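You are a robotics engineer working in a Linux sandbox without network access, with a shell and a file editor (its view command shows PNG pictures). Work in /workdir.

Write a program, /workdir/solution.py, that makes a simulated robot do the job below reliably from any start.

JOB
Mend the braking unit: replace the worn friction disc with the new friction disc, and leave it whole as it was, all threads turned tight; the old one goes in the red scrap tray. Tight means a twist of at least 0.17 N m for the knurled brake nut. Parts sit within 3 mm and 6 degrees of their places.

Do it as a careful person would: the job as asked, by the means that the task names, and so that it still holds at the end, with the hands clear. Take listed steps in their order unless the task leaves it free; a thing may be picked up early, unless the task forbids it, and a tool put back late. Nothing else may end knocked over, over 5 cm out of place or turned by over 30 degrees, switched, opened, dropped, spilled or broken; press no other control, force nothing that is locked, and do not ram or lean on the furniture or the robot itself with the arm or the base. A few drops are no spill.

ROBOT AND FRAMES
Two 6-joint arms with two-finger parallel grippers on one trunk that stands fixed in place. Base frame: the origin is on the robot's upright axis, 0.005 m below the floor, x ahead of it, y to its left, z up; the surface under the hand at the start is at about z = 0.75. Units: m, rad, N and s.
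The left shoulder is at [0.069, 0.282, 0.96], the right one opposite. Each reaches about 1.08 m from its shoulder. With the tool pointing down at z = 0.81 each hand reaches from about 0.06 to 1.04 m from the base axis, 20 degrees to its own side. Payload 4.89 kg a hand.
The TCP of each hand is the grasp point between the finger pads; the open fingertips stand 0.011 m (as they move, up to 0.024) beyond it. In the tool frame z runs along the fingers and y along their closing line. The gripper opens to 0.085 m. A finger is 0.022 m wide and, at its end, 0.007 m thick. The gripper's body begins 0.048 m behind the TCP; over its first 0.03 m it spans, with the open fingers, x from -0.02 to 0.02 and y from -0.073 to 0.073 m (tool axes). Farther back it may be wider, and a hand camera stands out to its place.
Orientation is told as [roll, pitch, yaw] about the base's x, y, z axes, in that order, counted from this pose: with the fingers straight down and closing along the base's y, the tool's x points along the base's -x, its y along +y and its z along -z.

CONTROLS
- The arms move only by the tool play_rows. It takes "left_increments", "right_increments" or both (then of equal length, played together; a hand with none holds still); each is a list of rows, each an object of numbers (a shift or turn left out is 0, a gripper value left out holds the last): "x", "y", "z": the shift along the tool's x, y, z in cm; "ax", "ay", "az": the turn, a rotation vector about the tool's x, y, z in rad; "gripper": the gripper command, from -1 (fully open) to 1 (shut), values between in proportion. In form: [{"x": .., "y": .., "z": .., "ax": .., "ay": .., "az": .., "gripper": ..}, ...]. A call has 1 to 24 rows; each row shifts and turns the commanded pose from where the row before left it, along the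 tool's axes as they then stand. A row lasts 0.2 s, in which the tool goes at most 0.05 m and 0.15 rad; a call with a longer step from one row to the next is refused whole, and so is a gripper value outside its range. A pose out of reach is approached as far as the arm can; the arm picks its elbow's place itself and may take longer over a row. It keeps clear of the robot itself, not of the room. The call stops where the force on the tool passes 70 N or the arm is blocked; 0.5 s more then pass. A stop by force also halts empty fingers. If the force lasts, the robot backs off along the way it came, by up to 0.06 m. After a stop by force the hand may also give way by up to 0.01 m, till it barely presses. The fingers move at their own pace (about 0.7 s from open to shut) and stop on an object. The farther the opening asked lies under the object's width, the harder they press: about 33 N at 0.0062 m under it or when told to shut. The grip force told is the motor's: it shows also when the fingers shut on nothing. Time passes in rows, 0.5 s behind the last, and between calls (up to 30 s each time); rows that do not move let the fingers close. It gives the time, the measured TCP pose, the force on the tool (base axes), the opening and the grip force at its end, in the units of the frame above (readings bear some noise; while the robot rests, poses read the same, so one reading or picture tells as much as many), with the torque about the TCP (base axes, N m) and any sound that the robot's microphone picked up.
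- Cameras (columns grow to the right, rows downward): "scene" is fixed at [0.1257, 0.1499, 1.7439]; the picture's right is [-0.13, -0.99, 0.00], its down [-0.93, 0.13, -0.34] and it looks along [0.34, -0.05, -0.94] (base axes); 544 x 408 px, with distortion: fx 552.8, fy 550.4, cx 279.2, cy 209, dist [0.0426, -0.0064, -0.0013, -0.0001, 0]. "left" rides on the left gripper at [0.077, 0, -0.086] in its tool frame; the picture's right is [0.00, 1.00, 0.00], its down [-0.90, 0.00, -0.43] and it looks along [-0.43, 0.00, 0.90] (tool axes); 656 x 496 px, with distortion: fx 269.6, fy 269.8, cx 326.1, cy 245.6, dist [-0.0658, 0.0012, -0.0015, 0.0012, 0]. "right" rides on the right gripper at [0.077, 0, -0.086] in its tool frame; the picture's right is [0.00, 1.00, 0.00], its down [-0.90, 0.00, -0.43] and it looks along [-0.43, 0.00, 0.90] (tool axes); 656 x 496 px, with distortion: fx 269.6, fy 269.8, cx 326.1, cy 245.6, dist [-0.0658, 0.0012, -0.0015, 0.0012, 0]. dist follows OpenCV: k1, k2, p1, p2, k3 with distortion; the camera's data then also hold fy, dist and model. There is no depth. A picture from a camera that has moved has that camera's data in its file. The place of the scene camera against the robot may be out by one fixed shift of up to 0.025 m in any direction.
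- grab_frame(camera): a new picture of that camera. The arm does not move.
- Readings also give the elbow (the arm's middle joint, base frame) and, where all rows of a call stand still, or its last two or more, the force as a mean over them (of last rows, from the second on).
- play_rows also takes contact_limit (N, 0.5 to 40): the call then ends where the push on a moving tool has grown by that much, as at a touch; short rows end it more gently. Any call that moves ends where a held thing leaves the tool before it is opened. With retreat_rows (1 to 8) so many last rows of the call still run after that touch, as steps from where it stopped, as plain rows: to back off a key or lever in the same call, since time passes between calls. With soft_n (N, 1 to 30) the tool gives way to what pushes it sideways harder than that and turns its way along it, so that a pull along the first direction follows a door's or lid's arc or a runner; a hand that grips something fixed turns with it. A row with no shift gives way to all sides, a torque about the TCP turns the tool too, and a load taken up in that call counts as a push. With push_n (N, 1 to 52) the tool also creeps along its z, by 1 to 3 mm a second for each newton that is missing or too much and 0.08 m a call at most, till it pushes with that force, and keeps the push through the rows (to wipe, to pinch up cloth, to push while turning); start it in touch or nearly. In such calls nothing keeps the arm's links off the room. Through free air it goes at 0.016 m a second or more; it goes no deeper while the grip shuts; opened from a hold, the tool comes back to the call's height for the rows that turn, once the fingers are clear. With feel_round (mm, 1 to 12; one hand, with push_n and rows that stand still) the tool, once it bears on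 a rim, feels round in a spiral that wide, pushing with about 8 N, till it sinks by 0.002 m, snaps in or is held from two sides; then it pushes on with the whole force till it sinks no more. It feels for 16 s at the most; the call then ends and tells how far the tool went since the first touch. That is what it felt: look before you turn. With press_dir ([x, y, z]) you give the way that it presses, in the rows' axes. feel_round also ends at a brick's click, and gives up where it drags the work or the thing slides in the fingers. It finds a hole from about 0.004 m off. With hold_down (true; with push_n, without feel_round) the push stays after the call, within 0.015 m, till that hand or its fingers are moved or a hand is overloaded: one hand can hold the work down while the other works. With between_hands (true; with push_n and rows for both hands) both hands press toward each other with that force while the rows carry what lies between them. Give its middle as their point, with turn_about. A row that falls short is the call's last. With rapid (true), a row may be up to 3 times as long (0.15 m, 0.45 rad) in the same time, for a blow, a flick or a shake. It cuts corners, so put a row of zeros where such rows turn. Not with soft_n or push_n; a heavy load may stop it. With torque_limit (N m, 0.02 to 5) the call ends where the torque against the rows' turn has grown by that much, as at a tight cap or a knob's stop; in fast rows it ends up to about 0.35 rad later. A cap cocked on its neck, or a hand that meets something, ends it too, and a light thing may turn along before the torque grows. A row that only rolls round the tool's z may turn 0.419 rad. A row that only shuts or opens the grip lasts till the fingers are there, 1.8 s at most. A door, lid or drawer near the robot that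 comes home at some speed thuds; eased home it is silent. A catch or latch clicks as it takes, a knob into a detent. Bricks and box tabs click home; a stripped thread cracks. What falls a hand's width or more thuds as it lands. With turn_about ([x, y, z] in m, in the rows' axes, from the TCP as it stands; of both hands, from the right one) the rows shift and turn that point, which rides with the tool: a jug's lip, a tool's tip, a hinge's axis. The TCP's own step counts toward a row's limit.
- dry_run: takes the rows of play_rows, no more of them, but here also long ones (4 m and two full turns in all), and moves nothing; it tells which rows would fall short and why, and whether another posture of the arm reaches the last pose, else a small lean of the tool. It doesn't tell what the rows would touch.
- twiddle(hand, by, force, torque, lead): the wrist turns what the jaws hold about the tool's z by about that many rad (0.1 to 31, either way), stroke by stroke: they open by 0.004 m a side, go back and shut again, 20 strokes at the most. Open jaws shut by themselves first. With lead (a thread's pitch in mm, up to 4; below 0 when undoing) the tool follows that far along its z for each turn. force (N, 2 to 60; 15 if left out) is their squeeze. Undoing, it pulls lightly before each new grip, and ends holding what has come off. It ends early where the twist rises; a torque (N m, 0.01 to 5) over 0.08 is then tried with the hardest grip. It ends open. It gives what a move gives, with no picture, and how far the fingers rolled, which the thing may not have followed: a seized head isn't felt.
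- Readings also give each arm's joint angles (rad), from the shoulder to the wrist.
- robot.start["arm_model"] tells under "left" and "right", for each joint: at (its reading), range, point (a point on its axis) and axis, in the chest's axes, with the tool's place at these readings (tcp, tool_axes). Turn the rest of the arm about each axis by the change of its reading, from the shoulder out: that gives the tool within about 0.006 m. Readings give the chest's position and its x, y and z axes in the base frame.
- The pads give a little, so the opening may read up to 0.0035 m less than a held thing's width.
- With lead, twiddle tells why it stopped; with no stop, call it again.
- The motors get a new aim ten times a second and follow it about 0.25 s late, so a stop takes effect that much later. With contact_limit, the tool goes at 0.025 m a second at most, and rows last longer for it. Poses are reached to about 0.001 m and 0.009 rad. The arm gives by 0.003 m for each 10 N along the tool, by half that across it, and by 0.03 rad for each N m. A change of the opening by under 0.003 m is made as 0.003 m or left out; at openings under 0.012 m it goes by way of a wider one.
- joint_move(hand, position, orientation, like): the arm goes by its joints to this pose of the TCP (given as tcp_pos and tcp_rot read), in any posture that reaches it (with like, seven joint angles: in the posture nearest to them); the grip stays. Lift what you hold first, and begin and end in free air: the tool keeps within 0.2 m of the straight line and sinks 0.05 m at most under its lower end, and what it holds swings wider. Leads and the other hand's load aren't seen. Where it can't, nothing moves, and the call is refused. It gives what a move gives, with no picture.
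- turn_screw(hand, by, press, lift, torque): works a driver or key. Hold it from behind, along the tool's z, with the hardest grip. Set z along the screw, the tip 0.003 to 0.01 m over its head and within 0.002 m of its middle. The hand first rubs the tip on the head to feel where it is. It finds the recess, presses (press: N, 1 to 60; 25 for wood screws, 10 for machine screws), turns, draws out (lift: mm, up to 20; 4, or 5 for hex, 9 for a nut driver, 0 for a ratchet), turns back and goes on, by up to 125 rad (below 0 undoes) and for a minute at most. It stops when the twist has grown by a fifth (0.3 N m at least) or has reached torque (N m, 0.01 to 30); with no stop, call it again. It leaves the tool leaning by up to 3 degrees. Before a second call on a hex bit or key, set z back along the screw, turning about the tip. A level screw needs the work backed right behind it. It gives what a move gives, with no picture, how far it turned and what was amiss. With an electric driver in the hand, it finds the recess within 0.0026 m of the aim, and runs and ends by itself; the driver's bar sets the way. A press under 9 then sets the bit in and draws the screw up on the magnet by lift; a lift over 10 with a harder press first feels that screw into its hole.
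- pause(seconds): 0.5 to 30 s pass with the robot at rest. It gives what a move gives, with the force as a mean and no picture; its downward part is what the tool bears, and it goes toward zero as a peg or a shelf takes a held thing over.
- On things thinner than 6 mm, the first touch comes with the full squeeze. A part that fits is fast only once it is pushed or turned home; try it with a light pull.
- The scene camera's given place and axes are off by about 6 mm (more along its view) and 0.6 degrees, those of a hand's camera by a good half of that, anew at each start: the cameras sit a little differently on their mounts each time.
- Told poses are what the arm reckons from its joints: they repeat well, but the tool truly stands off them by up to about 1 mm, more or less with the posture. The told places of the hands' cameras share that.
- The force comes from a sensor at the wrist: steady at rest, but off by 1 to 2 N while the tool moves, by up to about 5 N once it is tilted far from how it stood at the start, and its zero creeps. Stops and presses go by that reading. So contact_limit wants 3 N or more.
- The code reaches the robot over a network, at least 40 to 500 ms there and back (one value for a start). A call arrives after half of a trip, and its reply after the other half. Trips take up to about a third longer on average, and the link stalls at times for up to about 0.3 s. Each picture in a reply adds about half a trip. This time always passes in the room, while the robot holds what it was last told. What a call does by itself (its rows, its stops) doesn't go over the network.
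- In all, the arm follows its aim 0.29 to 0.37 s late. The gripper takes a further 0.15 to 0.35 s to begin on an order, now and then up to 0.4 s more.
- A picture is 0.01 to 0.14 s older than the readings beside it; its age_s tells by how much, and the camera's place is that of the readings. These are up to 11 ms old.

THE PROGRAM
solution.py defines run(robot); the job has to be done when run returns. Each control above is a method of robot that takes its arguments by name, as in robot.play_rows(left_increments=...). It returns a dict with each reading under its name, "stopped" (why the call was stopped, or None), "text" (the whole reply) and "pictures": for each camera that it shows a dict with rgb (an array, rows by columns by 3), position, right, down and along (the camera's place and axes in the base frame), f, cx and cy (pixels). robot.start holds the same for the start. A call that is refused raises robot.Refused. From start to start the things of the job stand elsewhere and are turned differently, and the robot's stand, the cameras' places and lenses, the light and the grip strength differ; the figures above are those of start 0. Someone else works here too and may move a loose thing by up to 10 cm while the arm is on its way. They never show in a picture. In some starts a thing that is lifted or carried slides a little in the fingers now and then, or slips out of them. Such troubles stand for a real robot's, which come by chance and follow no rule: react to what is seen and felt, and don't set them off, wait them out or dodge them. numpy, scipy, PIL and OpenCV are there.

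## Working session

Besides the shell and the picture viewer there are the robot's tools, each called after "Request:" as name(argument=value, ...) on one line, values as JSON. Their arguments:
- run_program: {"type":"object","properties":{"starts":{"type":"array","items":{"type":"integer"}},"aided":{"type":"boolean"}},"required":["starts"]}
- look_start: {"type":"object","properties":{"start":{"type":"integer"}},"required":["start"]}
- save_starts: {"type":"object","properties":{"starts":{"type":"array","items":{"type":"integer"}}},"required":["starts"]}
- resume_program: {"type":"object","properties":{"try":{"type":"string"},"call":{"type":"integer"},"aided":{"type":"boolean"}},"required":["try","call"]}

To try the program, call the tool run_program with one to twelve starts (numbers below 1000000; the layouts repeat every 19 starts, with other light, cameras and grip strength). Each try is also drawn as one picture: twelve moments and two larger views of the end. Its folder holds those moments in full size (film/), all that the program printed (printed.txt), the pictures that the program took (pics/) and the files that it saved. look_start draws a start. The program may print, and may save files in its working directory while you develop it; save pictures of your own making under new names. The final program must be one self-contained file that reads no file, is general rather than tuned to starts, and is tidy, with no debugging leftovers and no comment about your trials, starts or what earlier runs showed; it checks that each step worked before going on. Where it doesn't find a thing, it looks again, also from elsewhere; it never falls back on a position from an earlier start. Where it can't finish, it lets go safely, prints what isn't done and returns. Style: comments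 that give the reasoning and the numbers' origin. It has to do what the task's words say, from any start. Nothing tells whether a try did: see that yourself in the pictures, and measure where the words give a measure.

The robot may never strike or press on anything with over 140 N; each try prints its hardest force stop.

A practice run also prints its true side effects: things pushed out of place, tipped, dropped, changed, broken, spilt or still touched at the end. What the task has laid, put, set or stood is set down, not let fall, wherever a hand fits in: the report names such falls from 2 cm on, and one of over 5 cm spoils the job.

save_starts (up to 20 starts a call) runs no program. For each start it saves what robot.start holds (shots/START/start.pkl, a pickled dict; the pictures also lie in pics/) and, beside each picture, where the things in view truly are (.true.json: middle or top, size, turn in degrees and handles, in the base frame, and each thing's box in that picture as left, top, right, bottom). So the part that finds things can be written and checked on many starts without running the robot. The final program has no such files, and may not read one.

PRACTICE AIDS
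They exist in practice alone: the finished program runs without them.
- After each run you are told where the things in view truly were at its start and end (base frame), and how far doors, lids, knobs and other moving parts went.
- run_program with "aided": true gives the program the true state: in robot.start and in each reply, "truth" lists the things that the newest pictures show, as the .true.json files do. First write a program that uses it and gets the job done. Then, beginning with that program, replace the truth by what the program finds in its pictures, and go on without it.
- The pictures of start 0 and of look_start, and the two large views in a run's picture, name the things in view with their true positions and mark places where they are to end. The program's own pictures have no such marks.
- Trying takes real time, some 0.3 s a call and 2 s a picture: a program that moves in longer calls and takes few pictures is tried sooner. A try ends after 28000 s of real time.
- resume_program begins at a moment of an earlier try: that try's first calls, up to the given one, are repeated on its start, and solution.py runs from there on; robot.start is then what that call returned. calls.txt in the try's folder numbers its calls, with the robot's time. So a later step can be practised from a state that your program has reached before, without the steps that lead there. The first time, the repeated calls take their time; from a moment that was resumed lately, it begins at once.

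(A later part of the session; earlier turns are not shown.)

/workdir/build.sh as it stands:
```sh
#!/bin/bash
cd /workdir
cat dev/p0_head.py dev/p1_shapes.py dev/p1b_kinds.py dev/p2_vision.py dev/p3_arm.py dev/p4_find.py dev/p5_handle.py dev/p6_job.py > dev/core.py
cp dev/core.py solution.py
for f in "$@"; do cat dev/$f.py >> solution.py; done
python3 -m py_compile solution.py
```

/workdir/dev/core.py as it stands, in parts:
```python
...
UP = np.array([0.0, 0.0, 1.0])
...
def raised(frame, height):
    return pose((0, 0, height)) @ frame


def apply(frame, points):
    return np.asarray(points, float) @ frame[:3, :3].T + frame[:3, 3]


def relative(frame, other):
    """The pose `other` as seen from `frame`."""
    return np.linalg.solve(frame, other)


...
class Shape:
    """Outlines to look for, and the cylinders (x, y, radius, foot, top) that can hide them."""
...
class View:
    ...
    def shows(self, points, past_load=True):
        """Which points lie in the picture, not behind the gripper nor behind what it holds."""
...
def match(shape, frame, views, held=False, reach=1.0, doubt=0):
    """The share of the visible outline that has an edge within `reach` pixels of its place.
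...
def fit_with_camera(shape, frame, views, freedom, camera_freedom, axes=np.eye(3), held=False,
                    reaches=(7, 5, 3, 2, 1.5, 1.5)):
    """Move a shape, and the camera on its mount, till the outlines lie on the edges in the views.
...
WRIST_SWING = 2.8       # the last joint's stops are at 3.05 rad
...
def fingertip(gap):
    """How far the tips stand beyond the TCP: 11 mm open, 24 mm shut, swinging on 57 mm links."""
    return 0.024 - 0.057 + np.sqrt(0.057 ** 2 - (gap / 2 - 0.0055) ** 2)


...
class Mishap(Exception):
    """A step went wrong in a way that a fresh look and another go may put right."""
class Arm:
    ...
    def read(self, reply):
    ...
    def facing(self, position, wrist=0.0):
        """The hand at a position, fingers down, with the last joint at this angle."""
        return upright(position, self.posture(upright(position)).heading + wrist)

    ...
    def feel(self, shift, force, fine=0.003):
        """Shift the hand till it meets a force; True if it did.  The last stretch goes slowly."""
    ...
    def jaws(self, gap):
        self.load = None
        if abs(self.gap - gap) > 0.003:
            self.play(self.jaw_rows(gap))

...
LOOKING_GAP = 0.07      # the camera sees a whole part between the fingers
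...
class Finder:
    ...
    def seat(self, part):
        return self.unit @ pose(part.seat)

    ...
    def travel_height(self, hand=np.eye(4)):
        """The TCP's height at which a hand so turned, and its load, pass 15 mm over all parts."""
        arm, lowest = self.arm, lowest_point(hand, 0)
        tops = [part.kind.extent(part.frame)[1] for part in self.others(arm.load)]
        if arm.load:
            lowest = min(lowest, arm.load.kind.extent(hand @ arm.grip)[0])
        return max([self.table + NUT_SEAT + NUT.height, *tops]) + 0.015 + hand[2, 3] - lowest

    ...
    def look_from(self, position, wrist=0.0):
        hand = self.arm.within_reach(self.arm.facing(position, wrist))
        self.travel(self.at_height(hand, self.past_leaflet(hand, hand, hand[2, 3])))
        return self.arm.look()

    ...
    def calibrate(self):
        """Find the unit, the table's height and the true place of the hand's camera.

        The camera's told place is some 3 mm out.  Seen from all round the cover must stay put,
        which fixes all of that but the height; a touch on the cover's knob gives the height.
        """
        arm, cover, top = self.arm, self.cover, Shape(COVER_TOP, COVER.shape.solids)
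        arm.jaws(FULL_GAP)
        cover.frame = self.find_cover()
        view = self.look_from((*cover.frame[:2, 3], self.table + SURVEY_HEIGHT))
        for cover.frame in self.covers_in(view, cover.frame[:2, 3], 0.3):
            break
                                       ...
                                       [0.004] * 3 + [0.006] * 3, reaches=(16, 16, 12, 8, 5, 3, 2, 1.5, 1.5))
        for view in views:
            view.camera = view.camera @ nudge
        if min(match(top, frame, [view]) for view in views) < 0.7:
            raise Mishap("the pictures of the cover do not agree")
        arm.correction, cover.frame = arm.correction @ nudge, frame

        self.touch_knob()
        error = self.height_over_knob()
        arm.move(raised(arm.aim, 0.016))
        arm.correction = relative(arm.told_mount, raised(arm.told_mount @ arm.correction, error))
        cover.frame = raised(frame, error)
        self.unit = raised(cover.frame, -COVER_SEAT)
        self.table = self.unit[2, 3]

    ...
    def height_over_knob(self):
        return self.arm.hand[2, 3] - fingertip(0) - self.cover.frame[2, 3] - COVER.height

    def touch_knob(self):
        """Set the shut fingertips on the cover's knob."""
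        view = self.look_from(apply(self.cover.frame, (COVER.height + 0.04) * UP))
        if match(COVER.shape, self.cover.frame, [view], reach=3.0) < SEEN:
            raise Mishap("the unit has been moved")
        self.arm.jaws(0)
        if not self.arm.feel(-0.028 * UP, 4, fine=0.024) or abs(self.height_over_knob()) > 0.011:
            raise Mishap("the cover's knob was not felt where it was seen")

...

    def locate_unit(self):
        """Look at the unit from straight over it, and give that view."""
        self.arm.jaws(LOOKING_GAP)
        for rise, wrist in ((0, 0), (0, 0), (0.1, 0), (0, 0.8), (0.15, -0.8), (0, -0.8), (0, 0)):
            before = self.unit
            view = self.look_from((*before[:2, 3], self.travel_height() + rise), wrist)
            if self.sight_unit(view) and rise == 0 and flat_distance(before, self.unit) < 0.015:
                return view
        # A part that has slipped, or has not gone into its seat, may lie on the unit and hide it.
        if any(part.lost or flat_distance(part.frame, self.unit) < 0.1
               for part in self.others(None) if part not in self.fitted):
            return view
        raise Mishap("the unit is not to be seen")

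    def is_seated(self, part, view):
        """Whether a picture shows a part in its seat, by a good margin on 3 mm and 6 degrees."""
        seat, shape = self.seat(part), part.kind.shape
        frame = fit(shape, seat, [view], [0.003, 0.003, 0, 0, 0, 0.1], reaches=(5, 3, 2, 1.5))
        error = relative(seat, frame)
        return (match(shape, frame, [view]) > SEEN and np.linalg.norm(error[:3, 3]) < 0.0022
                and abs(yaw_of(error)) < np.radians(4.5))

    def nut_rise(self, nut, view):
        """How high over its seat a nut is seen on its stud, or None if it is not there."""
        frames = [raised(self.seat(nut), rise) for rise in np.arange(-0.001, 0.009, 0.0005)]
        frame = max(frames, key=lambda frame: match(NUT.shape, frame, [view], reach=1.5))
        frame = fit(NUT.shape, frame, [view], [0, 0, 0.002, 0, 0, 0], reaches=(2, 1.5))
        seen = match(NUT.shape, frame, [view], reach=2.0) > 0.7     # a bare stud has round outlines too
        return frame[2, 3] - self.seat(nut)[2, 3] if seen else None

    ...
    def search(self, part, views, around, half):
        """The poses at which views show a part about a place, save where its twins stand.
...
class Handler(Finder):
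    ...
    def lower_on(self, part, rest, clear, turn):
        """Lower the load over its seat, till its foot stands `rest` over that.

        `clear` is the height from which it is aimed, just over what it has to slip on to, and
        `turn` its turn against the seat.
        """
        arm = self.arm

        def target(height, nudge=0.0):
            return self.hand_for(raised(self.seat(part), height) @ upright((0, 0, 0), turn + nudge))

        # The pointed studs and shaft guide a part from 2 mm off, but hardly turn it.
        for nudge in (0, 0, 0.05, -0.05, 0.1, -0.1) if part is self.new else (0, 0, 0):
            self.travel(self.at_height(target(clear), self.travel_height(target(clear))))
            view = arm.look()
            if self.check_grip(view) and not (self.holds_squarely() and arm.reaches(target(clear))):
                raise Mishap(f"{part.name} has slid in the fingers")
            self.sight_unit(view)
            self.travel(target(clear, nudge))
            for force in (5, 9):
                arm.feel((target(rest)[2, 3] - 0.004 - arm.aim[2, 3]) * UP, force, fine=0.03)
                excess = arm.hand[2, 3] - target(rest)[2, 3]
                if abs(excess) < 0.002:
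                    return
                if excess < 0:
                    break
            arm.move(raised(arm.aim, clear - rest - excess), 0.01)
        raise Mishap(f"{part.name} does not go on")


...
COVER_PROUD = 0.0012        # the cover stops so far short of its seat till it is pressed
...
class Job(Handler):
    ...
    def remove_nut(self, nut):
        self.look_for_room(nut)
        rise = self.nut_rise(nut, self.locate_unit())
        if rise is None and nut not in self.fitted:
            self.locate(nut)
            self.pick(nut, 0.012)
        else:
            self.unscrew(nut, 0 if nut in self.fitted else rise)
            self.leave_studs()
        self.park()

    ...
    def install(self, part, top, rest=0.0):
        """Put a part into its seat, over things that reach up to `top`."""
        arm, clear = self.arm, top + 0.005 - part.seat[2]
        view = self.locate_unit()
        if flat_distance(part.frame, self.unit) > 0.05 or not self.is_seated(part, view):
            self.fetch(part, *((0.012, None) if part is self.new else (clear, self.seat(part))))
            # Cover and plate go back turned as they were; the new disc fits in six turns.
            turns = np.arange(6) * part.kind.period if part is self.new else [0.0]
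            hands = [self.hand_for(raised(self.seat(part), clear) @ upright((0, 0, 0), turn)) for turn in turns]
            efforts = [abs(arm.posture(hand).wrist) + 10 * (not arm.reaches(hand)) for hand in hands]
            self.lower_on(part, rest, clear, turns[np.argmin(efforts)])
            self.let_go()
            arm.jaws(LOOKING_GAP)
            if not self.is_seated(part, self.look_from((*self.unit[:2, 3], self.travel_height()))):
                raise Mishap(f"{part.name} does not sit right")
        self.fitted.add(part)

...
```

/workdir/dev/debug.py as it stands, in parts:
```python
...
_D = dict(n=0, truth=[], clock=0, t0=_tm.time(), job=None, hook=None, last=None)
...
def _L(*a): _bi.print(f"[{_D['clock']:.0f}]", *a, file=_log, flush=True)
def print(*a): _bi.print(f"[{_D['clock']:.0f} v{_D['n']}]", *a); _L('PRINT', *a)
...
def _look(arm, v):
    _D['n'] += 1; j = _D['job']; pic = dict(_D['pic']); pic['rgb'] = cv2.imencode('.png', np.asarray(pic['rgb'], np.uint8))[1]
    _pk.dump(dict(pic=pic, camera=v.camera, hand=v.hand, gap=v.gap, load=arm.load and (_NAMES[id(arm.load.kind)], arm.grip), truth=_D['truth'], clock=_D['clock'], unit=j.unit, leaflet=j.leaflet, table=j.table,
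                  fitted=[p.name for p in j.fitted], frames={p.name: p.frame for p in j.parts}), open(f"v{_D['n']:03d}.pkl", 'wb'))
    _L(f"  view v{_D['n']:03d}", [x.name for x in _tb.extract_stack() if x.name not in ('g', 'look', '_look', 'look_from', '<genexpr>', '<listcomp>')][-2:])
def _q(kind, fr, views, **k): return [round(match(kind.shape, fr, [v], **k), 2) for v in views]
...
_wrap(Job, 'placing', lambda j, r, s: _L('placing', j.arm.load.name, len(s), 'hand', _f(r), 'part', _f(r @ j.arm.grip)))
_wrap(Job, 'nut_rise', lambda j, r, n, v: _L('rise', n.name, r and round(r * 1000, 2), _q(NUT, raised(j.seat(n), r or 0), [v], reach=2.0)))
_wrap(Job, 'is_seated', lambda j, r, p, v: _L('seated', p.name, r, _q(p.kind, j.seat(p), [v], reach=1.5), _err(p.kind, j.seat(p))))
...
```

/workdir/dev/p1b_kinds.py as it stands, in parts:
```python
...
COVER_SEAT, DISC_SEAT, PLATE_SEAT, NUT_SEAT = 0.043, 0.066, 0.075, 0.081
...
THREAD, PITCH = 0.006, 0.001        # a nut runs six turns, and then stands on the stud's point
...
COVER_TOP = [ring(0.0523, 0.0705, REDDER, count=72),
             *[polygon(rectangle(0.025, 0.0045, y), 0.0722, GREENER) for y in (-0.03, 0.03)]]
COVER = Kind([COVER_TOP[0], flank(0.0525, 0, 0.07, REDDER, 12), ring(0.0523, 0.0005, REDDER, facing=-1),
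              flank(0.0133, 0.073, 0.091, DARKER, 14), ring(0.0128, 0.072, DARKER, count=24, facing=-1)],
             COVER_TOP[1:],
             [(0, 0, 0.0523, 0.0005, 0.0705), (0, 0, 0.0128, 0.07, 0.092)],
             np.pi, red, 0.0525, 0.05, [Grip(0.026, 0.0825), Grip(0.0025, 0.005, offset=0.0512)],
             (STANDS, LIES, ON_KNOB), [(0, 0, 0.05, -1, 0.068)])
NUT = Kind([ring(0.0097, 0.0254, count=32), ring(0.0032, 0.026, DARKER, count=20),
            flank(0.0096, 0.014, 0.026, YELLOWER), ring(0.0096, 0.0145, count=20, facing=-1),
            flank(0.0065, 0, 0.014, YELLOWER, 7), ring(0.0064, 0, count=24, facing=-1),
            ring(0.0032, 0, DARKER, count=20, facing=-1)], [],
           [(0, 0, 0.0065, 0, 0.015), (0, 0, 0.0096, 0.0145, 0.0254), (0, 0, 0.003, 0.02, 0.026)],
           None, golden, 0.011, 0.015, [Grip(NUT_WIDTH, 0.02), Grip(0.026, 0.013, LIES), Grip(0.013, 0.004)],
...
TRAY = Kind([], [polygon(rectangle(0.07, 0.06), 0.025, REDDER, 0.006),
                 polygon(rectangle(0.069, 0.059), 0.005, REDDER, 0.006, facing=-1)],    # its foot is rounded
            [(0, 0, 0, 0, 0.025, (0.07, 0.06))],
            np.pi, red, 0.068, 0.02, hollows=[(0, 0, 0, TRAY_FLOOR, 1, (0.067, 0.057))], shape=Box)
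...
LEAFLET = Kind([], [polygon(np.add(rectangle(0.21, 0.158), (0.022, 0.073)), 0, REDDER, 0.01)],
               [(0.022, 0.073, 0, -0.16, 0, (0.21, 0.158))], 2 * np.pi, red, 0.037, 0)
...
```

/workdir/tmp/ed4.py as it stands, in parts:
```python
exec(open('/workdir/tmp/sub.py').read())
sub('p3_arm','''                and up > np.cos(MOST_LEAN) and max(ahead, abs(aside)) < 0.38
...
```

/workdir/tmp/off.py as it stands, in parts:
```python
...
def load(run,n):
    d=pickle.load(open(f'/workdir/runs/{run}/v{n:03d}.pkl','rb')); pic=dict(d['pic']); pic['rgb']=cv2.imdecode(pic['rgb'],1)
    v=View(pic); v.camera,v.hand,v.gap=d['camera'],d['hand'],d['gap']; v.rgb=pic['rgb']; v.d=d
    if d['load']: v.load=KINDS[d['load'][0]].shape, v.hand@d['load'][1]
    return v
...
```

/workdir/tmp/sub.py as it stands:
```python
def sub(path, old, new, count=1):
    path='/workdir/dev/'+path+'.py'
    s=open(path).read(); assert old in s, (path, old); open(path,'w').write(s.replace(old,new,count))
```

```bash
cd /workdir && cat > tmp/e.py <<'E'
exec(open('/workdir/tmp/sub.py').read())
sub('p4_find','''    def locate_unit(self):
        """Look at the unit from straight over it, and give that view."""
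        self.arm.jaws(LOOKING_GAP)
        for rise, wrist in ((0, 0), (0, 0), (0.1, 0), (0, 0.8), (0.15, -0.8), (0, -0.8), (0, 0)):
            before = self.unit
            view = self.look_from((*before[:2, 3], self.travel_height() + rise), wrist)
''','''    def look_at_unit(self, wrist, rise=0.0):
        return self.look_from((*self.unit[:2, 3], self.travel_height() + rise), wrist)

    def locate_unit(self, wrist=0.0):
        """Look at the unit from straight over it, with the wrist at about this angle, and give that view."""
        self.arm.jaws(LOOKING_GAP)
        for rise, turn in ((0, 0), (0, 0), (0.1, 0), (0, 0.7), (0.15, -0.7), (0, -0.7), (0, 0)):
            before, view = self.unit, self.look_at_unit(wrist + turn, rise)
''')
sub('p4_find','''    def nut_rise(self, nut, view):
        """How high over its seat a nut is seen on its stud, or None if it is not there."""
''','''    def nut_rise(self, nut):
        """How high over its seat a nut is seen on its stud, or None if it is not there.

        From nearly straight above, its height hardly shows.  So the camera is swung to the unit's
        other side, 40 degrees off the nut's axis, from where a pixel is about a millimetre of rise.
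        """
        x, y = relative(self.arm.facing(self.unit[:3, 3]), self.seat(nut))[:2, 3]
        view = self.locate_unit(np.clip(np.arctan2(y, x), 0.7 - WRIST_SWING, WRIST_SWING - 0.7))
''')
sub('p4_find',"reach=2.0) > 0.7     # a bare","reach=2.0) > 0.65    # a bare")
sub('p6_job','self.nut_rise(nut, self.locate_unit())','self.nut_rise(nut)',3)
sub('p6_job','''            if not self.is_seated(part, self.look_from((*self.unit[:2, 3], self.travel_height()))):
''','''            # From one side, glare on bare metal may wash the outlines out.
            if not any(self.is_seated(part, self.look_at_unit(wrist)) for wrist in (0, 1.5, -1.5)):
''')
s=open('/workdir/dev/debug.py').read()
s=s.replace("lambda j, r, n, v: _L('rise', n.name, r and round(r * 1000, 2), _q(NUT, raised(j.seat(n), r or 0), [v], reach=2.0))","lambda j, r, n: _L('rise', n.name, r and round(r * 1000, 2), _q(NUT, raised(j.seat(n), r or 0), [_D['view']], reach=2.0))")
s=s.replace("_D['n'] += 1; j =","_D['n'] += 1; _D['view'] = v; j =").replace("'look_from', '<genexpr>'","'look_from', 'look_at_unit', 'nut_rise', '<genexpr>'")
open('/workdir/dev/debug.py','w').write(s)
E
python3 tmp/e.py && ./build.sh && grep -n "nut_rise\|locate_unit" dev/drops.py dev/p*.py | cut -c1-150; cat > tmp/t48.py <<'E'
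exec(open('/workdir/tmp/off.py').read())
import re,collections
top=Shape(COVER_TOP,COVER.shape.solids); C=[];LF=[];G=collections.defaultdict(list);TR=[];KN=[]
for r in sorted(glob.glob('/workdir/runs/0[12][0-9]_start*/log.txt')):
    name=r.split('/')[-2]
    if int(name[:3]) not in (17,19,20,23,24,25): continue
    t=open(r).read(); ns=[int(x) for x in re.findall(r"view v(\d+) \['attempt', 'calibrate'\]",t)][-5:]
    V=[load(name,n) for n in ns]
    fr,nd=fit_with_camera(top,V[0].d['frames']['the cover'],V,[0.02,0.02,0.02,0,0,0.2],[0.004]*3+[0.006]*3,reaches=(16,16,12,8,5,3,2,1.5,1.5))
    for v in V: v.camera=v.camera@nd
    C.append((round(min(match(top,fr,[v]) for v in V),2),name))
    KN.append((round((float(re.search(r'calibrated .* table (\S+)',t)[1])+COVER_SEAT-fr[2,3])*1e3,1),name))
    ns=[int(x) for x in re.findall(r"view v(\d+) \['attempt', 'find_leaflet'\]",t)]
    if ns:
        lf=load(name,ns[-1]+1).d.get('leaflet')
        if lf is not None: LF.append((round(match(LEAFLET.shape,lf,[load(name,n) for n in ns[-3:]],reach=2.0),2),len(ns),name))
    m=re.search(r"view v(\d+) [^\n]*\n(?:[^\n]*search[^\n]*\n)?[^\n]*inspect the worn disc True[^\n]*\n[^\n]*=== done put",t)
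    if m:
        V=[load(name,int(m[1])-i) for i in range(3)]; TR.append((round(match(TRAY.shape,V[0].d['frames']['the scrap tray'],V,reach=4.0),2),name))
    for m in re.finditer(r"\] grasp (\D*)\d? \[.*? t\S+ (\S+) hand.*?gap (\S+) ([1-9]\d\.\d)",t,re.S):
        G[m[1].strip(),float(m[2])].append(round((float(m[3])-float(m[2]))*1e3,1))
print('calibrate',sorted(C)[:4]); print('knob',sorted(KN)[:2],sorted(KN)[-2:]); print('leaflet',sorted(LF)[:5],max(x[1] for x in LF)); print('tray',sorted(TR)[:4])
for k,a in G.items(): print(k,len(a),sorted(a)[:3],sorted(a)[-3:])
E
timeout 560 python3 tmp/t48.py
```

```text
dev/p4_find.py:197:    def locate_unit(self, wrist=0.0):
dev/p4_find.py:218:    def nut_rise(self, nut):
dev/p4_find.py:225:        view = self.locate_unit(np.clip(np.arctan2(y, x), 0.7 - WRIST_SWING, WRIST_SWING - 0.7))
dev/p6_job.py:129:        if self.is_seated(part, self.locate_unit()) or part in self.fitted:
dev/p6_job.py:150:        view = self.locate_unit()
dev/p6_job.py:161:        rise = self.nut_rise(nut)
dev/p6_job.py:194:        view = self.locate_unit()
dev/p6_job.py:211:        rise = self.nut_rise(nut)
dev/p6_job.py:225:        rise = self.nut_rise(nut)
dev/p6_job.py:234:        self.locate_unit()
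calibrate [(0.84, '020_start74'), (0.85, '017_start104'), (0.85, '023_start74'), (0.86, '019_start58')]
knob [(np.float64(-7.8), '023_start61'), (np.float64(-7.5), '019_start62')] [(np.float64(9.0), '017_start106'), (np.float64(10.1), '025_start124')]
leaflet [(0.81, 3, '024_start120'), (0.82, 3, '023_start81'), (0.83, 3, '024_start119'), (0.83, 3, '025_start124'), (0.84, 3, '020_start58')] 3
tray [(0.81, '024_start123'), (0.83, '017_start104'), (0.83, '019_start66'), (0.9, '020_start69')]
('the cover', 0.026) 139 [-0.5, -0.5, -0.5] [0.1, 0.1, 0.1]
('the pressure plate', 0.042) 213 [-1.7, -1.6, -1.4] [0.2, 0.2, 0.2]
('the worn disc', 0.028) 106 [-0.9, -0.9, -0.9] [0.5, 0.5, 29.5]
('the new disc', 0.028) 133 [-28.0, -0.9, -0.8] [0.5, 0.6, 0.6]
('nut', 0.02) 327 [-20.0, -20.0, -20.0] [0.2, 0.2, 0.2]
('the worn disc', 0.058) 8 [-1.7, -1.5, -1.3] [-0.5, -0.5, -0.3]
('nut', 0.013) 11 [-0.3, -0.3, 0.0] [1.0, 1.0, 1.1]
('the new disc', 0.058) 15 [-58.0, -2.1, -1.6] [-0.3, 0.0, 0.0]
('the pressure plate', 0.031) 25 [-31.0, -31.0, -31.0] [-1.8, 0.6, 1.0]
('nut', 0.026) 3 [-0.1, -0.1, 0.1] [-0.1, -0.1, 0.1]
```

```bash
cd /workdir && grep -A4 "'calibrate', 'touch_knob'" runs/025_start124/log.txt | cut -c1-330; cat > tmp/t49.py <<'E'
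import glob,re,numpy as np
R=[]
for r in sorted(glob.glob('/workdir/runs/0[12][0-9]_start*/log.txt')):
    name=r.split('/')[-2]; L=open(r).read().split('\n')
    for i,l in enumerate(L):
        if "'touch_knob'" in l and 'contact_limit' in L[i+2]:
            def P(x):
                m=re.search(r"\} (\[.*?\]) \[.*?\] F (\[.*?\])",x); return eval(m[1])[2],eval(m[2])[2]
            (z0,f0),(z1,f1)=P(L[i+1]),P(L[i+2]); R.append(('calibrate' in l,int(name[9:]),(z1-z0+0.016)*1e3,f1-f0))
a=np.array(R); c=a[a[:,0]==1]; c=c[np.unique(c[:,1],return_index=True)[1]]
print(len(c),'height error mm: mean %.1f sd %.1f'%(c[:,2].mean(),c[:,2].std()),np.sort(c[:,2]).round(1)[[0,1,2,-3,-2,-1]])
print(len(a),'force',np.sort(a[:,3]).round(1)[[0,1,2,3,len(a)//2,-2,-1]]); p=a[a[:,0]==0]; print('press',np.sort(p[:,2]).round(1)[[0,1,len(p)//2,-2,-1]])
E
python3 tmp/t49.py
```

```text
[36]   view v007 ['calibrate', 'touch_knob']
[38]    . play_rows {'left_increments': 1} [0.3989, 0.3049, 0.9198] [-0.004, -0.001, 0.061] F [0.2, -0.1, 0.1] Tz 0.01 gap 0.0 27.1 q6 0.002 
[40]    . play_rows {'left_increments': 17, 'contact_limit': 4} [0.3989, 0.3051, 0.9134] [-0.004, -0.001, 0.061] F [0.0, 0.0, 0.3] Tz 0.02 gap 0.0 26.9 q6 0.002 ["stopped in row 5 (left hand): the force on the tool changed by as much as was asked; the commanded pose now lies on the row's line, as far along as th"]
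[41]    . play_rows {'left_increments': 2} [0.3988, 0.3051, 0.9293] [-0.004, -0.001, 0.061] F [0.3, 0.2, 0.3] Tz -0.01 gap 0.0 27.0 q6 0.002 
[41] calibrated [-0.0005  0.0017 -0.0102] [-0.0008 -0.0014  0.0015] table 0.7547 
86 height error mm: mean 0.4 sd 4.1 [-8.5 -7.6 -7.6  7.2  9.   9.6]
202 force [-0.6 -0.4 -0.3 -0.2  0.8  1.8  1.9]
press [-0.3  0.1  0.8  1.5  1.9]
```

```bash
cd /workdir && cat > tmp/e.py <<'E'
exec(open('/workdir/tmp/sub.py').read())
sub('p4_find','''        """Set the shut fingertips on the cover's knob."""
        view = self.look_from(apply(self.cover.frame, (COVER.height + 0.04) * UP))
''','''        """Set the shut fingertips on the cover's knob, feeling from 20 mm over it to 20 mm under."""
        view = self.look_from(apply(self.cover.frame, (COVER.height + fingertip(0) + 0.02) * UP))
''')
sub('p4_find','''        if not self.arm.feel(-0.028 * UP, 4, fine=0.024) or abs(self.height_over_knob()) > 0.011:
''','''        if not self.arm.feel(-0.04 * UP, 4, fine=0.04):
''')
sub('p4_find','''        error = self.height_over_knob()
''','''        error = self.height_over_knob()
        if not arm.feel(-0.006 * UP, 4, fine=0.006):
            raise Mishap("the fingers stopped short of the cover's knob")
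''')
sub('p4_find',"The camera's told place is some 3 mm out.","The camera's told place is some 4 mm out.")
E
python3 tmp/e.py && ./build.sh; cat runs/01[5-9]*/printed.txt runs/02*/printed.txt | sed -E 's/^\[[^]]*\] //; s/[0-9.]+/#/g' | sed -E 's/^[^:]*: //' | sort | uniq -c | sort -rn | head -50
cat > tmp/t50.py <<'E'
exec(open('/workdir/tmp/off.py').read())
import re,collections
X=collections.defaultdict(list); N=[];U=[]
for r in sorted(glob.glob('/workdir/runs/0[12][0-9]_start*/log.txt')):
    name=r.split('/')[-2]
    if int(name[:3])<17: continue
    L=open(r).read().split('\n'); ctx=''
    for i,l in enumerate(L):
        if '] calibrated' in l: table=float(re.search(r'table (\S+)',l)[1])
        m=re.search(r"view v(\d+) (.*)",l)
        if m: ctx=m[2]
        m=re.search(r'\] grip (\D*)\d? slid \w+ \[(.*?)\] y\S+ t(\S+)',l)
        if m and 'lower_on' in ctx and float(m[3])<1:
            part=m[1].strip(); gz=float(m[2].split()[2]); h={'nut':NUT_SEAT+THREAD,'the cover':COVER_SEAT+COVER_PROUD,'the new disc':DISC_SEAT,'the pressure plate':PLATE_SEAT}[part]
            for x in L[i+1:i+14]:
                if 'PRINT' in x: break
                if 'contact_limit' in x and 'asked' in x:
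                    z=eval(re.search(r"\} (\[.*?\])",x)[1])[2]; X[part].append((round((z+gz-table-h)*1e3,1),name[:3]+'/'+name[9:])); break
for k,a in X.items(): a.sort(); print(k,len(a),a[:4],'med',a[len(a)//2][0],a[-7:])
E
python3 tmp/t50.py
```

```text
    242 nut # is down and holds # N m
    105 nut # has slipped out of the fingers
     93 the pressure plate has slipped out of the fingers
     85 the new disc is in, the nuts are tight, the cover is on, the worn disc is in the tray#
     85 the cover is home, pressed with # N
     60 the fingers cannot get at the worn disc
     40 the worn disc has slipped out of the fingers
     40 the new disc has slipped out of the fingers
     27 the cover has slipped out of the fingers
     19 the cover is not to be seen
     17 the jaws missed the pressure plate
     17 the jaws missed nut #
     16 HARNESS drop ('the worn disc', False) hand from unit [ # -#  #]
     16 HARNESS drop ('the pressure plate', False) hand from unit [-# -#  #]
     15 there is no room to set the pressure plate down
     15 the fingers cannot get at the cover
     15 nut # has been moved
     14 the place for the cover is not clear
     13 HARNESS drop ('the pressure plate', False) hand from unit [# # #]
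     12 the fingers cannot get at the pressure plate
     12 nut # is not to be seen
     12 nut # is not down and tight (# N m)
     11 there is no room to set nut # down
     11 put the worn disc in the scrap tray; fit the new disc; fit the pressure plate; fit and tighten nut #; fit and tighten nut #; fit and tighten nut #; fit the cover; press the cover home; take the hand away
     11 HARNESS drop ('the worn disc', False) hand from unit [-# -#  #]
     11 HARNESS drop ('nut #', False) hand from unit [# # #]
     10 HARNESS drop ('nut #', True) hand from unit [# # #]
     10 HARNESS drop ('nut #', False) hand from unit [-# -#  #]
      9 HARNESS drop ('the pressure plate', True) hand from unit [-# -#  #]
      9 HARNESS drop ('the pressure plate', True) hand from unit [# # #]
      9 HARNESS drop ('the pressure plate', False) hand from unit [-#  #  #]
      8 HARNESS drop ('nut #', True) hand from unit [-#  #  #]
      8 HARNESS drop ('nut #', False) hand from unit [-#  #  #]
      7 the place for the worn disc is not clear
      7 the new disc is not to be seen
      7 the jaws missed the cover
      7 the fingers met something beside the new disc
      7 HARNESS drop ('the pressure plate', True) hand from unit [-#  #  #]
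      7 HARNESS drop ('the cover', False) hand from unit [# # #]
      6 the fingers cannot get at nut #
      6 HARNESS drop ('the new disc', True) hand from unit [# # #]
      6 HARNESS drop ('the cover', False) hand from unit [-# -#  #]
      5 undo nut #; take the pressure plate off; put the worn disc in the scrap tray; fit the new disc; fit the pressure plate; fit and tighten nut #; fit and tighten nut #; fit and tighten nut #; fit the cover; press the cover home; take the hand away
      5 the unit is not to be seen
      5 the fingers met something beside nut #
      5 HARNESS drop ('the pressure plate', True) hand from unit [ # -#  #]
      5 HARNESS drop ('the new disc', True) hand from unit [ # -#  #]
      5 HARNESS drop ('nut #', True) hand from unit [-# -#  #]
      4 the pressure plate has been moved
      4 the cover has been moved
the new disc 65 [(-1.0, '023/84'), (-0.9, '017/115'), (-0.8, '017/103'), (-0.7, '019/66')] med -0.3 [(14.8, '020/69'), (14.8, '020/73'), (14.9, '023/58'), (15.0, '020/60'), (15.1, '020/61'), (15.5, '024/121'), (15.5, '025/134')]
the pressure plate 60 [(-0.9, '023/73'), (-0.9, '025/130'), (-0.6, '017/101'), (-0.6, '017/106')] med -0.2 [(0.2, '023/81'), (0.2, '023/94'), (0.2, '025/124'), (0.2, '025/134'), (0.3, '017/104'), (0.3, '024/110'), (0.6, '024/118')]
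nut 189 [(-1.8, '017/106'), (-1.7, '017/105'), (-1.7, '020/71'), (-1.6, '024/117')] med -0.2 [(0.6, '019/72'), (0.6, '020/60'), (0.7, '024/110'), (0.7, '024/114'), (0.8, '019/66'), (1.5, '024/121'), (1.6, '017/109')]
the cover 72 [(-0.5, '018/70'), (-0.5, '020/70'), (-0.4, '024/114'), (-0.4, '024/116')] med 0.0 [(0.5, '018/68'), (0.5, '025/124'), (0.9, '024/117'), (2.2, '017/115'), (2.2, '017/115'), (2.3, '017/115'), (3.1, '020/56')]
```

```bash
cd /workdir && cat >> tmp/t50.py <<'E'
D=collections.defaultdict(list)
for x,n in X['nut']: D[n].append(x)
print([(n,a) for n,a in D.items() if max(map(abs,a))>1.2])
print([x for x in X['the new disc'] if x[0]>1])
E
python3 tmp/t50.py | tail -2; for r in runs/02[345]*/log.txt runs/017*/log.txt; do echo -n "$(grep -c 'grip the new disc' $r) "; done; echo; grep -A7 "grip the new disc" runs/025_start134/log.txt | cut -c1-200; grep -B1 -A9 "start_thread', 'lower_on" runs/017_start106/log.txt | cut -c1-190 | head -40
```

```text
[('017/106', [-1.8, -0.5, -0.5]), ('017/105', [-1.7, 0.3, 0.3]), ('020/71', [-1.7, -0.8, -0.6]), ('024/117', [-1.6, -0.0, 0.4]), ('025/141', [-1.6, -0.2, 0.2]), ('024/119', [-1.5, -1.3, -0.3]), ('019/75', [-1.3, -0.1, 0.2]), ('017/109', [-0.0, 0.1, 1.6]), ('024/121', [0.1, 0.3, 1.5])]
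[(4.7, '023/86'), (14.0, '017/108'), (14.0, '024/114'), (14.1, '020/58'), (14.2, '019/57'), (14.4, '019/62'), (14.4, '023/76'), (14.4, '023/93'), (14.4, '024/120'), (14.6, '017/106'), (14.8, '019/75'), (14.8, '020/69'), (14.8, '020/73'), (14.9, '023/58'), (15.0, '020/60'), (15.1, '020/61'), (15.5, '024/121'), (15.5, '025/134')]
5 4 1 4 1 1 1 1 2 1 1 2 1 1 1 1 1 1 1 1 1 1 2 1 1 1 1 1 1 1 1 1 2 1 1 2 1 1 1 2 1 1 1 1 1 1 2 1 
[649] grip the new disc slid False [-0.0004  0.0003 -0.0341] y-44.7 t0.0 q [0.88] 
[649] unit True [0.4009 0.3565 0.7408] y-39.5 t0.0 q [0.99] 
[651]    . play_rows {'left_increments': 5} [0.4017, 0.3559, 0.8697] [-0.002, -0.005, 0.096] F [-0.5, -0.2, -1.1] Tz 0.0 gap 0.0284 34.9 q6 -0.115 
[654]    . play_rows {'left_increments': 21, 'contact_limit': 5} [0.4011, 0.3561, 0.8564] [0.0, -0.003, 0.096] F [-0.9, 1.1, 0.4] Tz 0.0 gap 0.0284 35.6 q6 -0.115 ["stopped in row 11 (left hand): the 
[657]    . play_rows {'left_increments': 14, 'contact_limit': 9} [0.4011, 0.3566, 0.8412] [0.0, -0.005, 0.096] F [-1.2, 0.3, -0.5] Tz -0.01 gap 0.0284 36.0 q6 -0.117 ["stopped in row 14 (left hand): t
[659]    . play_rows {'left_increments': 1} [0.4013, 0.356, 0.8412] [0.0, -0.003, 0.096] F [-2.1, 0.9, -0.2] Tz -0.04 gap 0.042 0.0 q6 -0.115 
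[660]    . play_rows {'left_increments': 5} [0.4012, 0.3557, 0.863] [0.0, -0.005, 0.096] F [-0.5, -0.2, -0.6] Tz -0.03 gap 0.042 0.0 q6 -0.115 
[662]    . play_rows {'left_increments': 1} [0.4012, 0.3557, 0.863] [0.0, -0.005, 0.096] F [-0.4, -0.1, -0.8] Tz -0.03 gap 0.07 0.0 q6 -0.115 
[824]    . play_rows {'left_increments': 3} [0.6965, 0.1012, 0.9102] [0.004, 0.009, 2.519] F [-0.2, -0.3, -1.2] Tz 0.01 gap 0.0197 45.0 q6 2.793 
[824]   view v072 ['start_thread', 'lower_on']
[824] grip nut 1 slid False [ 0.0003  0.0002 -0.0343] y15.0 t0.0 q [0.79] 
[824] unit True [0.6731 0.1295 0.7531] y-139.2 t0.0 q [0.85] 
[826]    . play_rows {'left_increments': 5} [0.6976, 0.1018, 0.8809] [0.0, -0.005, 2.527] F [-0.3, -1.1, -1.2] Tz 0.03 gap 0.0197 44.9 q6 2.803 
[828]    . play_rows {'left_increments': 8, 'contact_limit': 5} [0.697, 0.1018, 0.8739] [0.0, -0.005, 2.527] F [-0.4, -0.4, -0.9] Tz 0.01 gap 0.0192 44.8 q6 2.803 ["stopped in row 7 (left ha
[830]    . play_rows {'left_increments': 1} [0.6971, 0.1018, 0.8739] [0.0, -0.007, 2.527] F [-3.6, 0.4, 1.9] Tz 0.02 gap 0.0192 44.6 q6 2.801 
[833]    . play_rows {'left_increments': 14, 'rapid': True, 'torque_limit': 0.12} [0.697, 0.1019, 0.8729] [-0.007, 0.0, -3.075] F [-4.2, -0.5, 1.3] Tz 0.03 gap 0.0192 44.8 q6 -2.8 
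[834]    . play_rows {'left_increments': 1} [0.6971, 0.1019, 0.8729] [-0.007, -0.002, -3.075] F [-3.9, -0.2, 0.1] Tz 0.04 gap 0.0192 44.6 q6 -2.8 
[836]    . play_rows {'left_increments': 4, 'contact_limit': 5} [0.697, 0.1019, 0.8729] [-0.007, 0.0, -3.075] F [-0.8, -0.8, -1.1] Tz 0.02 gap 0.0192 44.5 q6 -2.798 ["stopped in row 4 (left 
[837]    . play_rows {'left_increments': 1} [0.697, 0.1019, 0.8729] [-0.007, 0.0, -3.075] F [-0.4, -0.8, -0.8] Tz 0.02 gap 0.0192 44.9 q6 -2.798 
--
[960]    . play_rows {'left_increments': 3} [0.6841, 0.1641, 0.9095] [-0.003, 0.0, 2.611] F [-0.1, 0.1, -0.6] Tz 0.03 gap 0.0197 45.1 q6 2.801 
[960]   view v079 ['start_thread', 'lower_on']
[960] grip nut 2 slid False [-0.0004  0.0003 -0.0347] y15.0 t0.0 q [0.83] 
[960] unit True [0.6731 0.1301 0.7531] y-139.2 t0.0 q [0.84] 
[963]    . play_rows {'left_increments': 5} [0.6854, 0.1649, 0.8816] [0.0, -0.007, 2.611] F [0.3, -0.1, -0.8] Tz 0.03 gap 0.0197 45.0 q6 2.8 
[965]    . play_rows {'left_increments': 8, 'contact_limit': 5} [0.6849, 0.1651, 0.8743] [0.0, -0.009, 2.611] F [0.0, -0.3, -0.2] Tz 0.02 gap 0.0197 44.5 q6 2.8 ["stopped in row 7 (left hand
[966]    . play_rows {'left_increments': 1} [0.6849, 0.1651, 0.8743] [0.0, -0.007, 2.609] F [0.0, -0.1, 2.1] Tz -0.01 gap 0.0197 44.7 q6 2.798 
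[970]    . play_rows {'left_increments': 14, 'rapid': True, 'torque_limit': 0.12} [0.6847, 0.1648, 0.8734] [-0.005, 0.0, -2.993] F [0.0, -0.3, 2.9] Tz 0.04 gap 0.0197 44.8 q6 -2.803 
[971]    . play_rows {'left_increments': 1} [0.6847, 0.1648, 0.8734] [-0.005, 0.0, -2.99] F [0.6, -0.3, 0.3] Tz 0.01 gap 0.0197 44.7 q6 -2.8 
[973]    . play_rows {'left_increments': 4, 'contact_limit': 5} [0.6847, 0.1648, 0.8734] [-0.005, 0.0, -2.988] F [-0.1, -0.2, -1.2] Tz 0.01 gap 0.0197 45.2 q6 -2.8 ["stopped in row 4 (left h
[974]    . play_rows {'left_increments': 1} [0.6847, 0.1648, 0.8734] [-0.005, 0.0, -2.988] F [0.0, 0.0, 0.2] Tz 0.01 gap 0.0197 44.4 q6 -2.8 
--
[1098]    . play_rows {'left_increments': 3} [0.6365, 0.1223, 0.9087] [0.002, -0.003, 2.522] F [0.3, -0.2, -0.7] Tz 0.03 gap 0.0192 44.6 q6 2.793 
[1098]   view v086 ['start_thread', 'lower_on']
[1098] grip nut 3 slid False [ 0.0011  0.0004 -0.034 ] y15.0 t0.0 q [0.85] 
[1098] unit True [0.6725 0.1299 0.7531] y-139.3 t0.0 q [0.85] 
[1100]    . play_rows {'left_increments': 5} [0.637, 0.1222, 0.8805] [0.002, -0.003, 2.522] F [-0.3, -0.4, -0.4] Tz 0.03 gap 0.0192 44.4 q6 2.791 
[1102]    . play_rows {'left_increments': 7, 'contact_limit': 5} [0.6366, 0.1232, 0.8723] [0.0, -0.003, 2.524] F [0.0, -0.3, 0.2] Tz 0.04 gap 0.0192 43.9 q6 2.791 ["stopped in row 7 (left ha
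[1104]    . play_rows {'left_increments': 1} [0.6366, 0.1232, 0.8723] [0.002, -0.005, 2.522] F [-3.3, 0.4, 2.4] Tz 0.05 gap 0.0192 45.1 q6 2.791 
[1107]    . play_rows {'left_increments': 14, 'rapid': True, 'torque_limit': 0.12} [0.6363, 0.1233, 0.8715] [0.002, 0.0, -3.079] F [-3.8, 3.5, 2.7] Tz 0.05 gap 0.0192 44.4 q6 -2.812 
[1108]    . play_rows {'left_increments': 1} [0.6363, 0.1233, 0.8715] [0.002, 0.0, -3.079] F [-3.5, 3.4, 0.3] Tz 0.04 gap 0.0192 44.8 q6 -2.813 
[1110]    . play_rows {'left_increments': 4, 'contact_limit': 5} [0.6363, 0.1233, 0.8715] [0.003, 0.0, -3.081] F [0.0, 0.0, -0.8] Tz 0.04 gap 0.0192 45.3 q6 -2.813 ["stopped in row 4 (left h
[1111]    . play_rows {'left_increments': 1} [0.6363, 0.1233, 0.8715] [0.002, 0.0, -3.081] F [-4.1, 3.1, 0.4] Tz 0.02 gap 0.0192 44.7 q6 -2.813 
```

```bash
cd /workdir && cat > tmp/e.py <<'E'
exec(open('/workdir/tmp/sub.py').read())
sub('p5_handle','if abs(excess) < 0.002:','if -0.003 < excess < 0.002:')
E
python3 tmp/e.py && ./build.sh debug && diff -r dev dev_bak26 -x core.py -x __pycache__ -x debug.py | head -120; df -h /workdir | tail -1
```

```text
diff -r -x core.py -x __pycache__ -x debug.py dev/p1_shapes.py dev_bak26/p1_shapes.py
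30c30
< def polygon(corners, z, tint=ANY, spacing=0.004, facing=1):
---
> def polygon(corners, z, tint=ANY, spacing=0.004):
38c38
<             rows.append([*(a + along * s), z, along[1], -along[0], 0, *tint, facing])
---
>             rows.append([*(a + along * s), z, along[1], -along[0], 0, *tint, 1])
105,112d104
< 
< 
< class Box(Shape):
<     """A box of one colour shows only where it ends: at the rims of its far walls and the feet of its near ones."""
< 
<     def outline(self, eye):
<         index = np.flatnonzero(self.facing[:, 0] * ((eye - self.points) * self.normals).sum(1) < 0)
<         return index, self.normals[index]
diff -r -x core.py -x __pycache__ -x debug.py dev/p1b_kinds.py dev_bak26/p1b_kinds.py
42,43c42
<     def __init__(self, rounds, marks, solids, period, colour, radius, middle,
<                  grips=(), rests=(0,), hollows=(), shape=Shape):
---
>     def __init__(self, rounds, marks, solids, period, colour, radius, middle, grips=(), rests=(0,), hollows=()):
45c44
<         self.shape = shape(rounds + marks, solids)
---
>         self.shape = Shape(rounds + marks, solids)
94,97c93,94
< TRAY = Kind([], [polygon(rectangle(0.07, 0.06), 0.025, REDDER, 0.006),
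<                  polygon(rectangle(0.069, 0.059), 0.005, REDDER, 0.006, facing=-1)],    # its foot is rounded
<             [(0, 0, 0, 0, 0.025, (0.07, 0.06))],
<             np.pi, red, 0.068, 0.02, hollows=[(0, 0, 0, TRAY_FLOOR, 1, (0.067, 0.057))], shape=Box)
---
> TRAY = Kind([], [polygon(rectangle(0.07, 0.06), 0.025, REDDER, 0.006)], [(0, 0, 0, 0, 0.025, (0.07, 0.06))],
>             np.pi, red, 0.068, 0.02, hollows=[(0, 0, 0, TRAY_FLOOR, 1, (0.067, 0.057))])
diff -r -x core.py -x __pycache__ -x debug.py dev/p4_find.py dev_bak26/p4_find.py
122c122
<         The camera's told place is some 4 mm out.  Seen from all round the cover must stay put,
---
>         The camera's told place is some 3 mm out.  Seen from all round the cover must stay put,
147,148d146
<         if not arm.feel(-0.006 * UP, 4, fine=0.006):
<             raise Mishap("the fingers stopped short of the cover's knob")
169,170c167,168
<         """Set the shut fingertips on the cover's knob, feeling from 20 mm over it to 20 mm under."""
<         view = self.look_from(apply(self.cover.frame, (COVER.height + fingertip(0) + 0.02) * UP))
---
>         """Set the shut fingertips on the cover's knob."""
>         view = self.look_from(apply(self.cover.frame, (COVER.height + 0.04) * UP))
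174c172
<         if not self.arm.feel(-0.04 * UP, 4, fine=0.04):
---
>         if not self.arm.feel(-0.028 * UP, 4, fine=0.024) or abs(self.height_over_knob()) > 0.011:
196,200c194,195
<     def look_at_unit(self, wrist, rise=0.0):
<         return self.look_from((*self.unit[:2, 3], self.travel_height() + rise), wrist)
< 
<     def locate_unit(self, wrist=0.0):
<         """Look at the unit from straight over it, with the wrist at about this angle, and give that view."""
---
>     def locate_unit(self):
>         """Look at the unit from straight over it, and give that view."""
202,203c197,199
<         for rise, turn in ((0, 0), (0, 0), (0.1, 0), (0, 0.7), (0.15, -0.7), (0, -0.7), (0, 0)):
<             before, view = self.unit, self.look_at_unit(wrist + turn, rise)
---
>         for rise, wrist in ((0, 0), (0, 0), (0.1, 0), (0, 0.8), (0.15, -0.8), (0, -0.8), (0, 0)):
>             before = self.unit
>             view = self.look_from((*before[:2, 3], self.travel_height() + rise), wrist)
220,227c216,217
<     def nut_rise(self, nut):
<         """How high over its seat a nut is seen on its stud, or None if it is not there.
< 
<         From nearly straight above, its height hardly shows.  So the camera is swung to the unit's
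<         other side, 40 degrees off the nut's axis, from where a pixel is about a millimetre of rise.
<         """
<         x, y = relative(self.arm.facing(self.unit[:3, 3]), self.seat(nut))[:2, 3]
<         view = self.locate_unit(np.clip(np.arctan2(y, x), 0.7 - WRIST_SWING, WRIST_SWING - 0.7))
---
>     def nut_rise(self, nut, view):
>         """How high over its seat a nut is seen on its stud, or None if it is not there."""
231c221
<         seen = match(NUT.shape, frame, [view], reach=2.0) > 0.65    # a bare stud has round outlines too
---
>         seen = match(NUT.shape, frame, [view], reach=2.0) > 0.7     # a bare stud has round outlines too
diff -r -x core.py -x __pycache__ -x debug.py dev/p5_handle.py dev_bak26/p5_handle.py
291c291
<                 if -0.003 < excess < 0.002:
---
>                 if abs(excess) < 0.002:
diff -r -x core.py -x __pycache__ -x debug.py dev/p6_job.py dev_bak26/p6_job.py
161c161
<         rise = self.nut_rise(nut)
---
>         rise = self.nut_rise(nut, self.locate_unit())
204,205c204
<             # From one side, glare on bare metal may wash the outlines out.
<             if not any(self.is_seated(part, self.look_at_unit(wrist)) for wrist in (0, 1.5, -1.5)):
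---
>             if not self.is_seated(part, self.look_from((*self.unit[:2, 3], self.travel_height()))):
211c210
<         rise = self.nut_rise(nut)
---
>         rise = self.nut_rise(nut, self.locate_unit())
225c224
<         rise = self.nut_rise(nut)
---
>         rise = self.nut_rise(nut, self.locate_unit())
/dev/vda        252G   18G   64G  22% /
```

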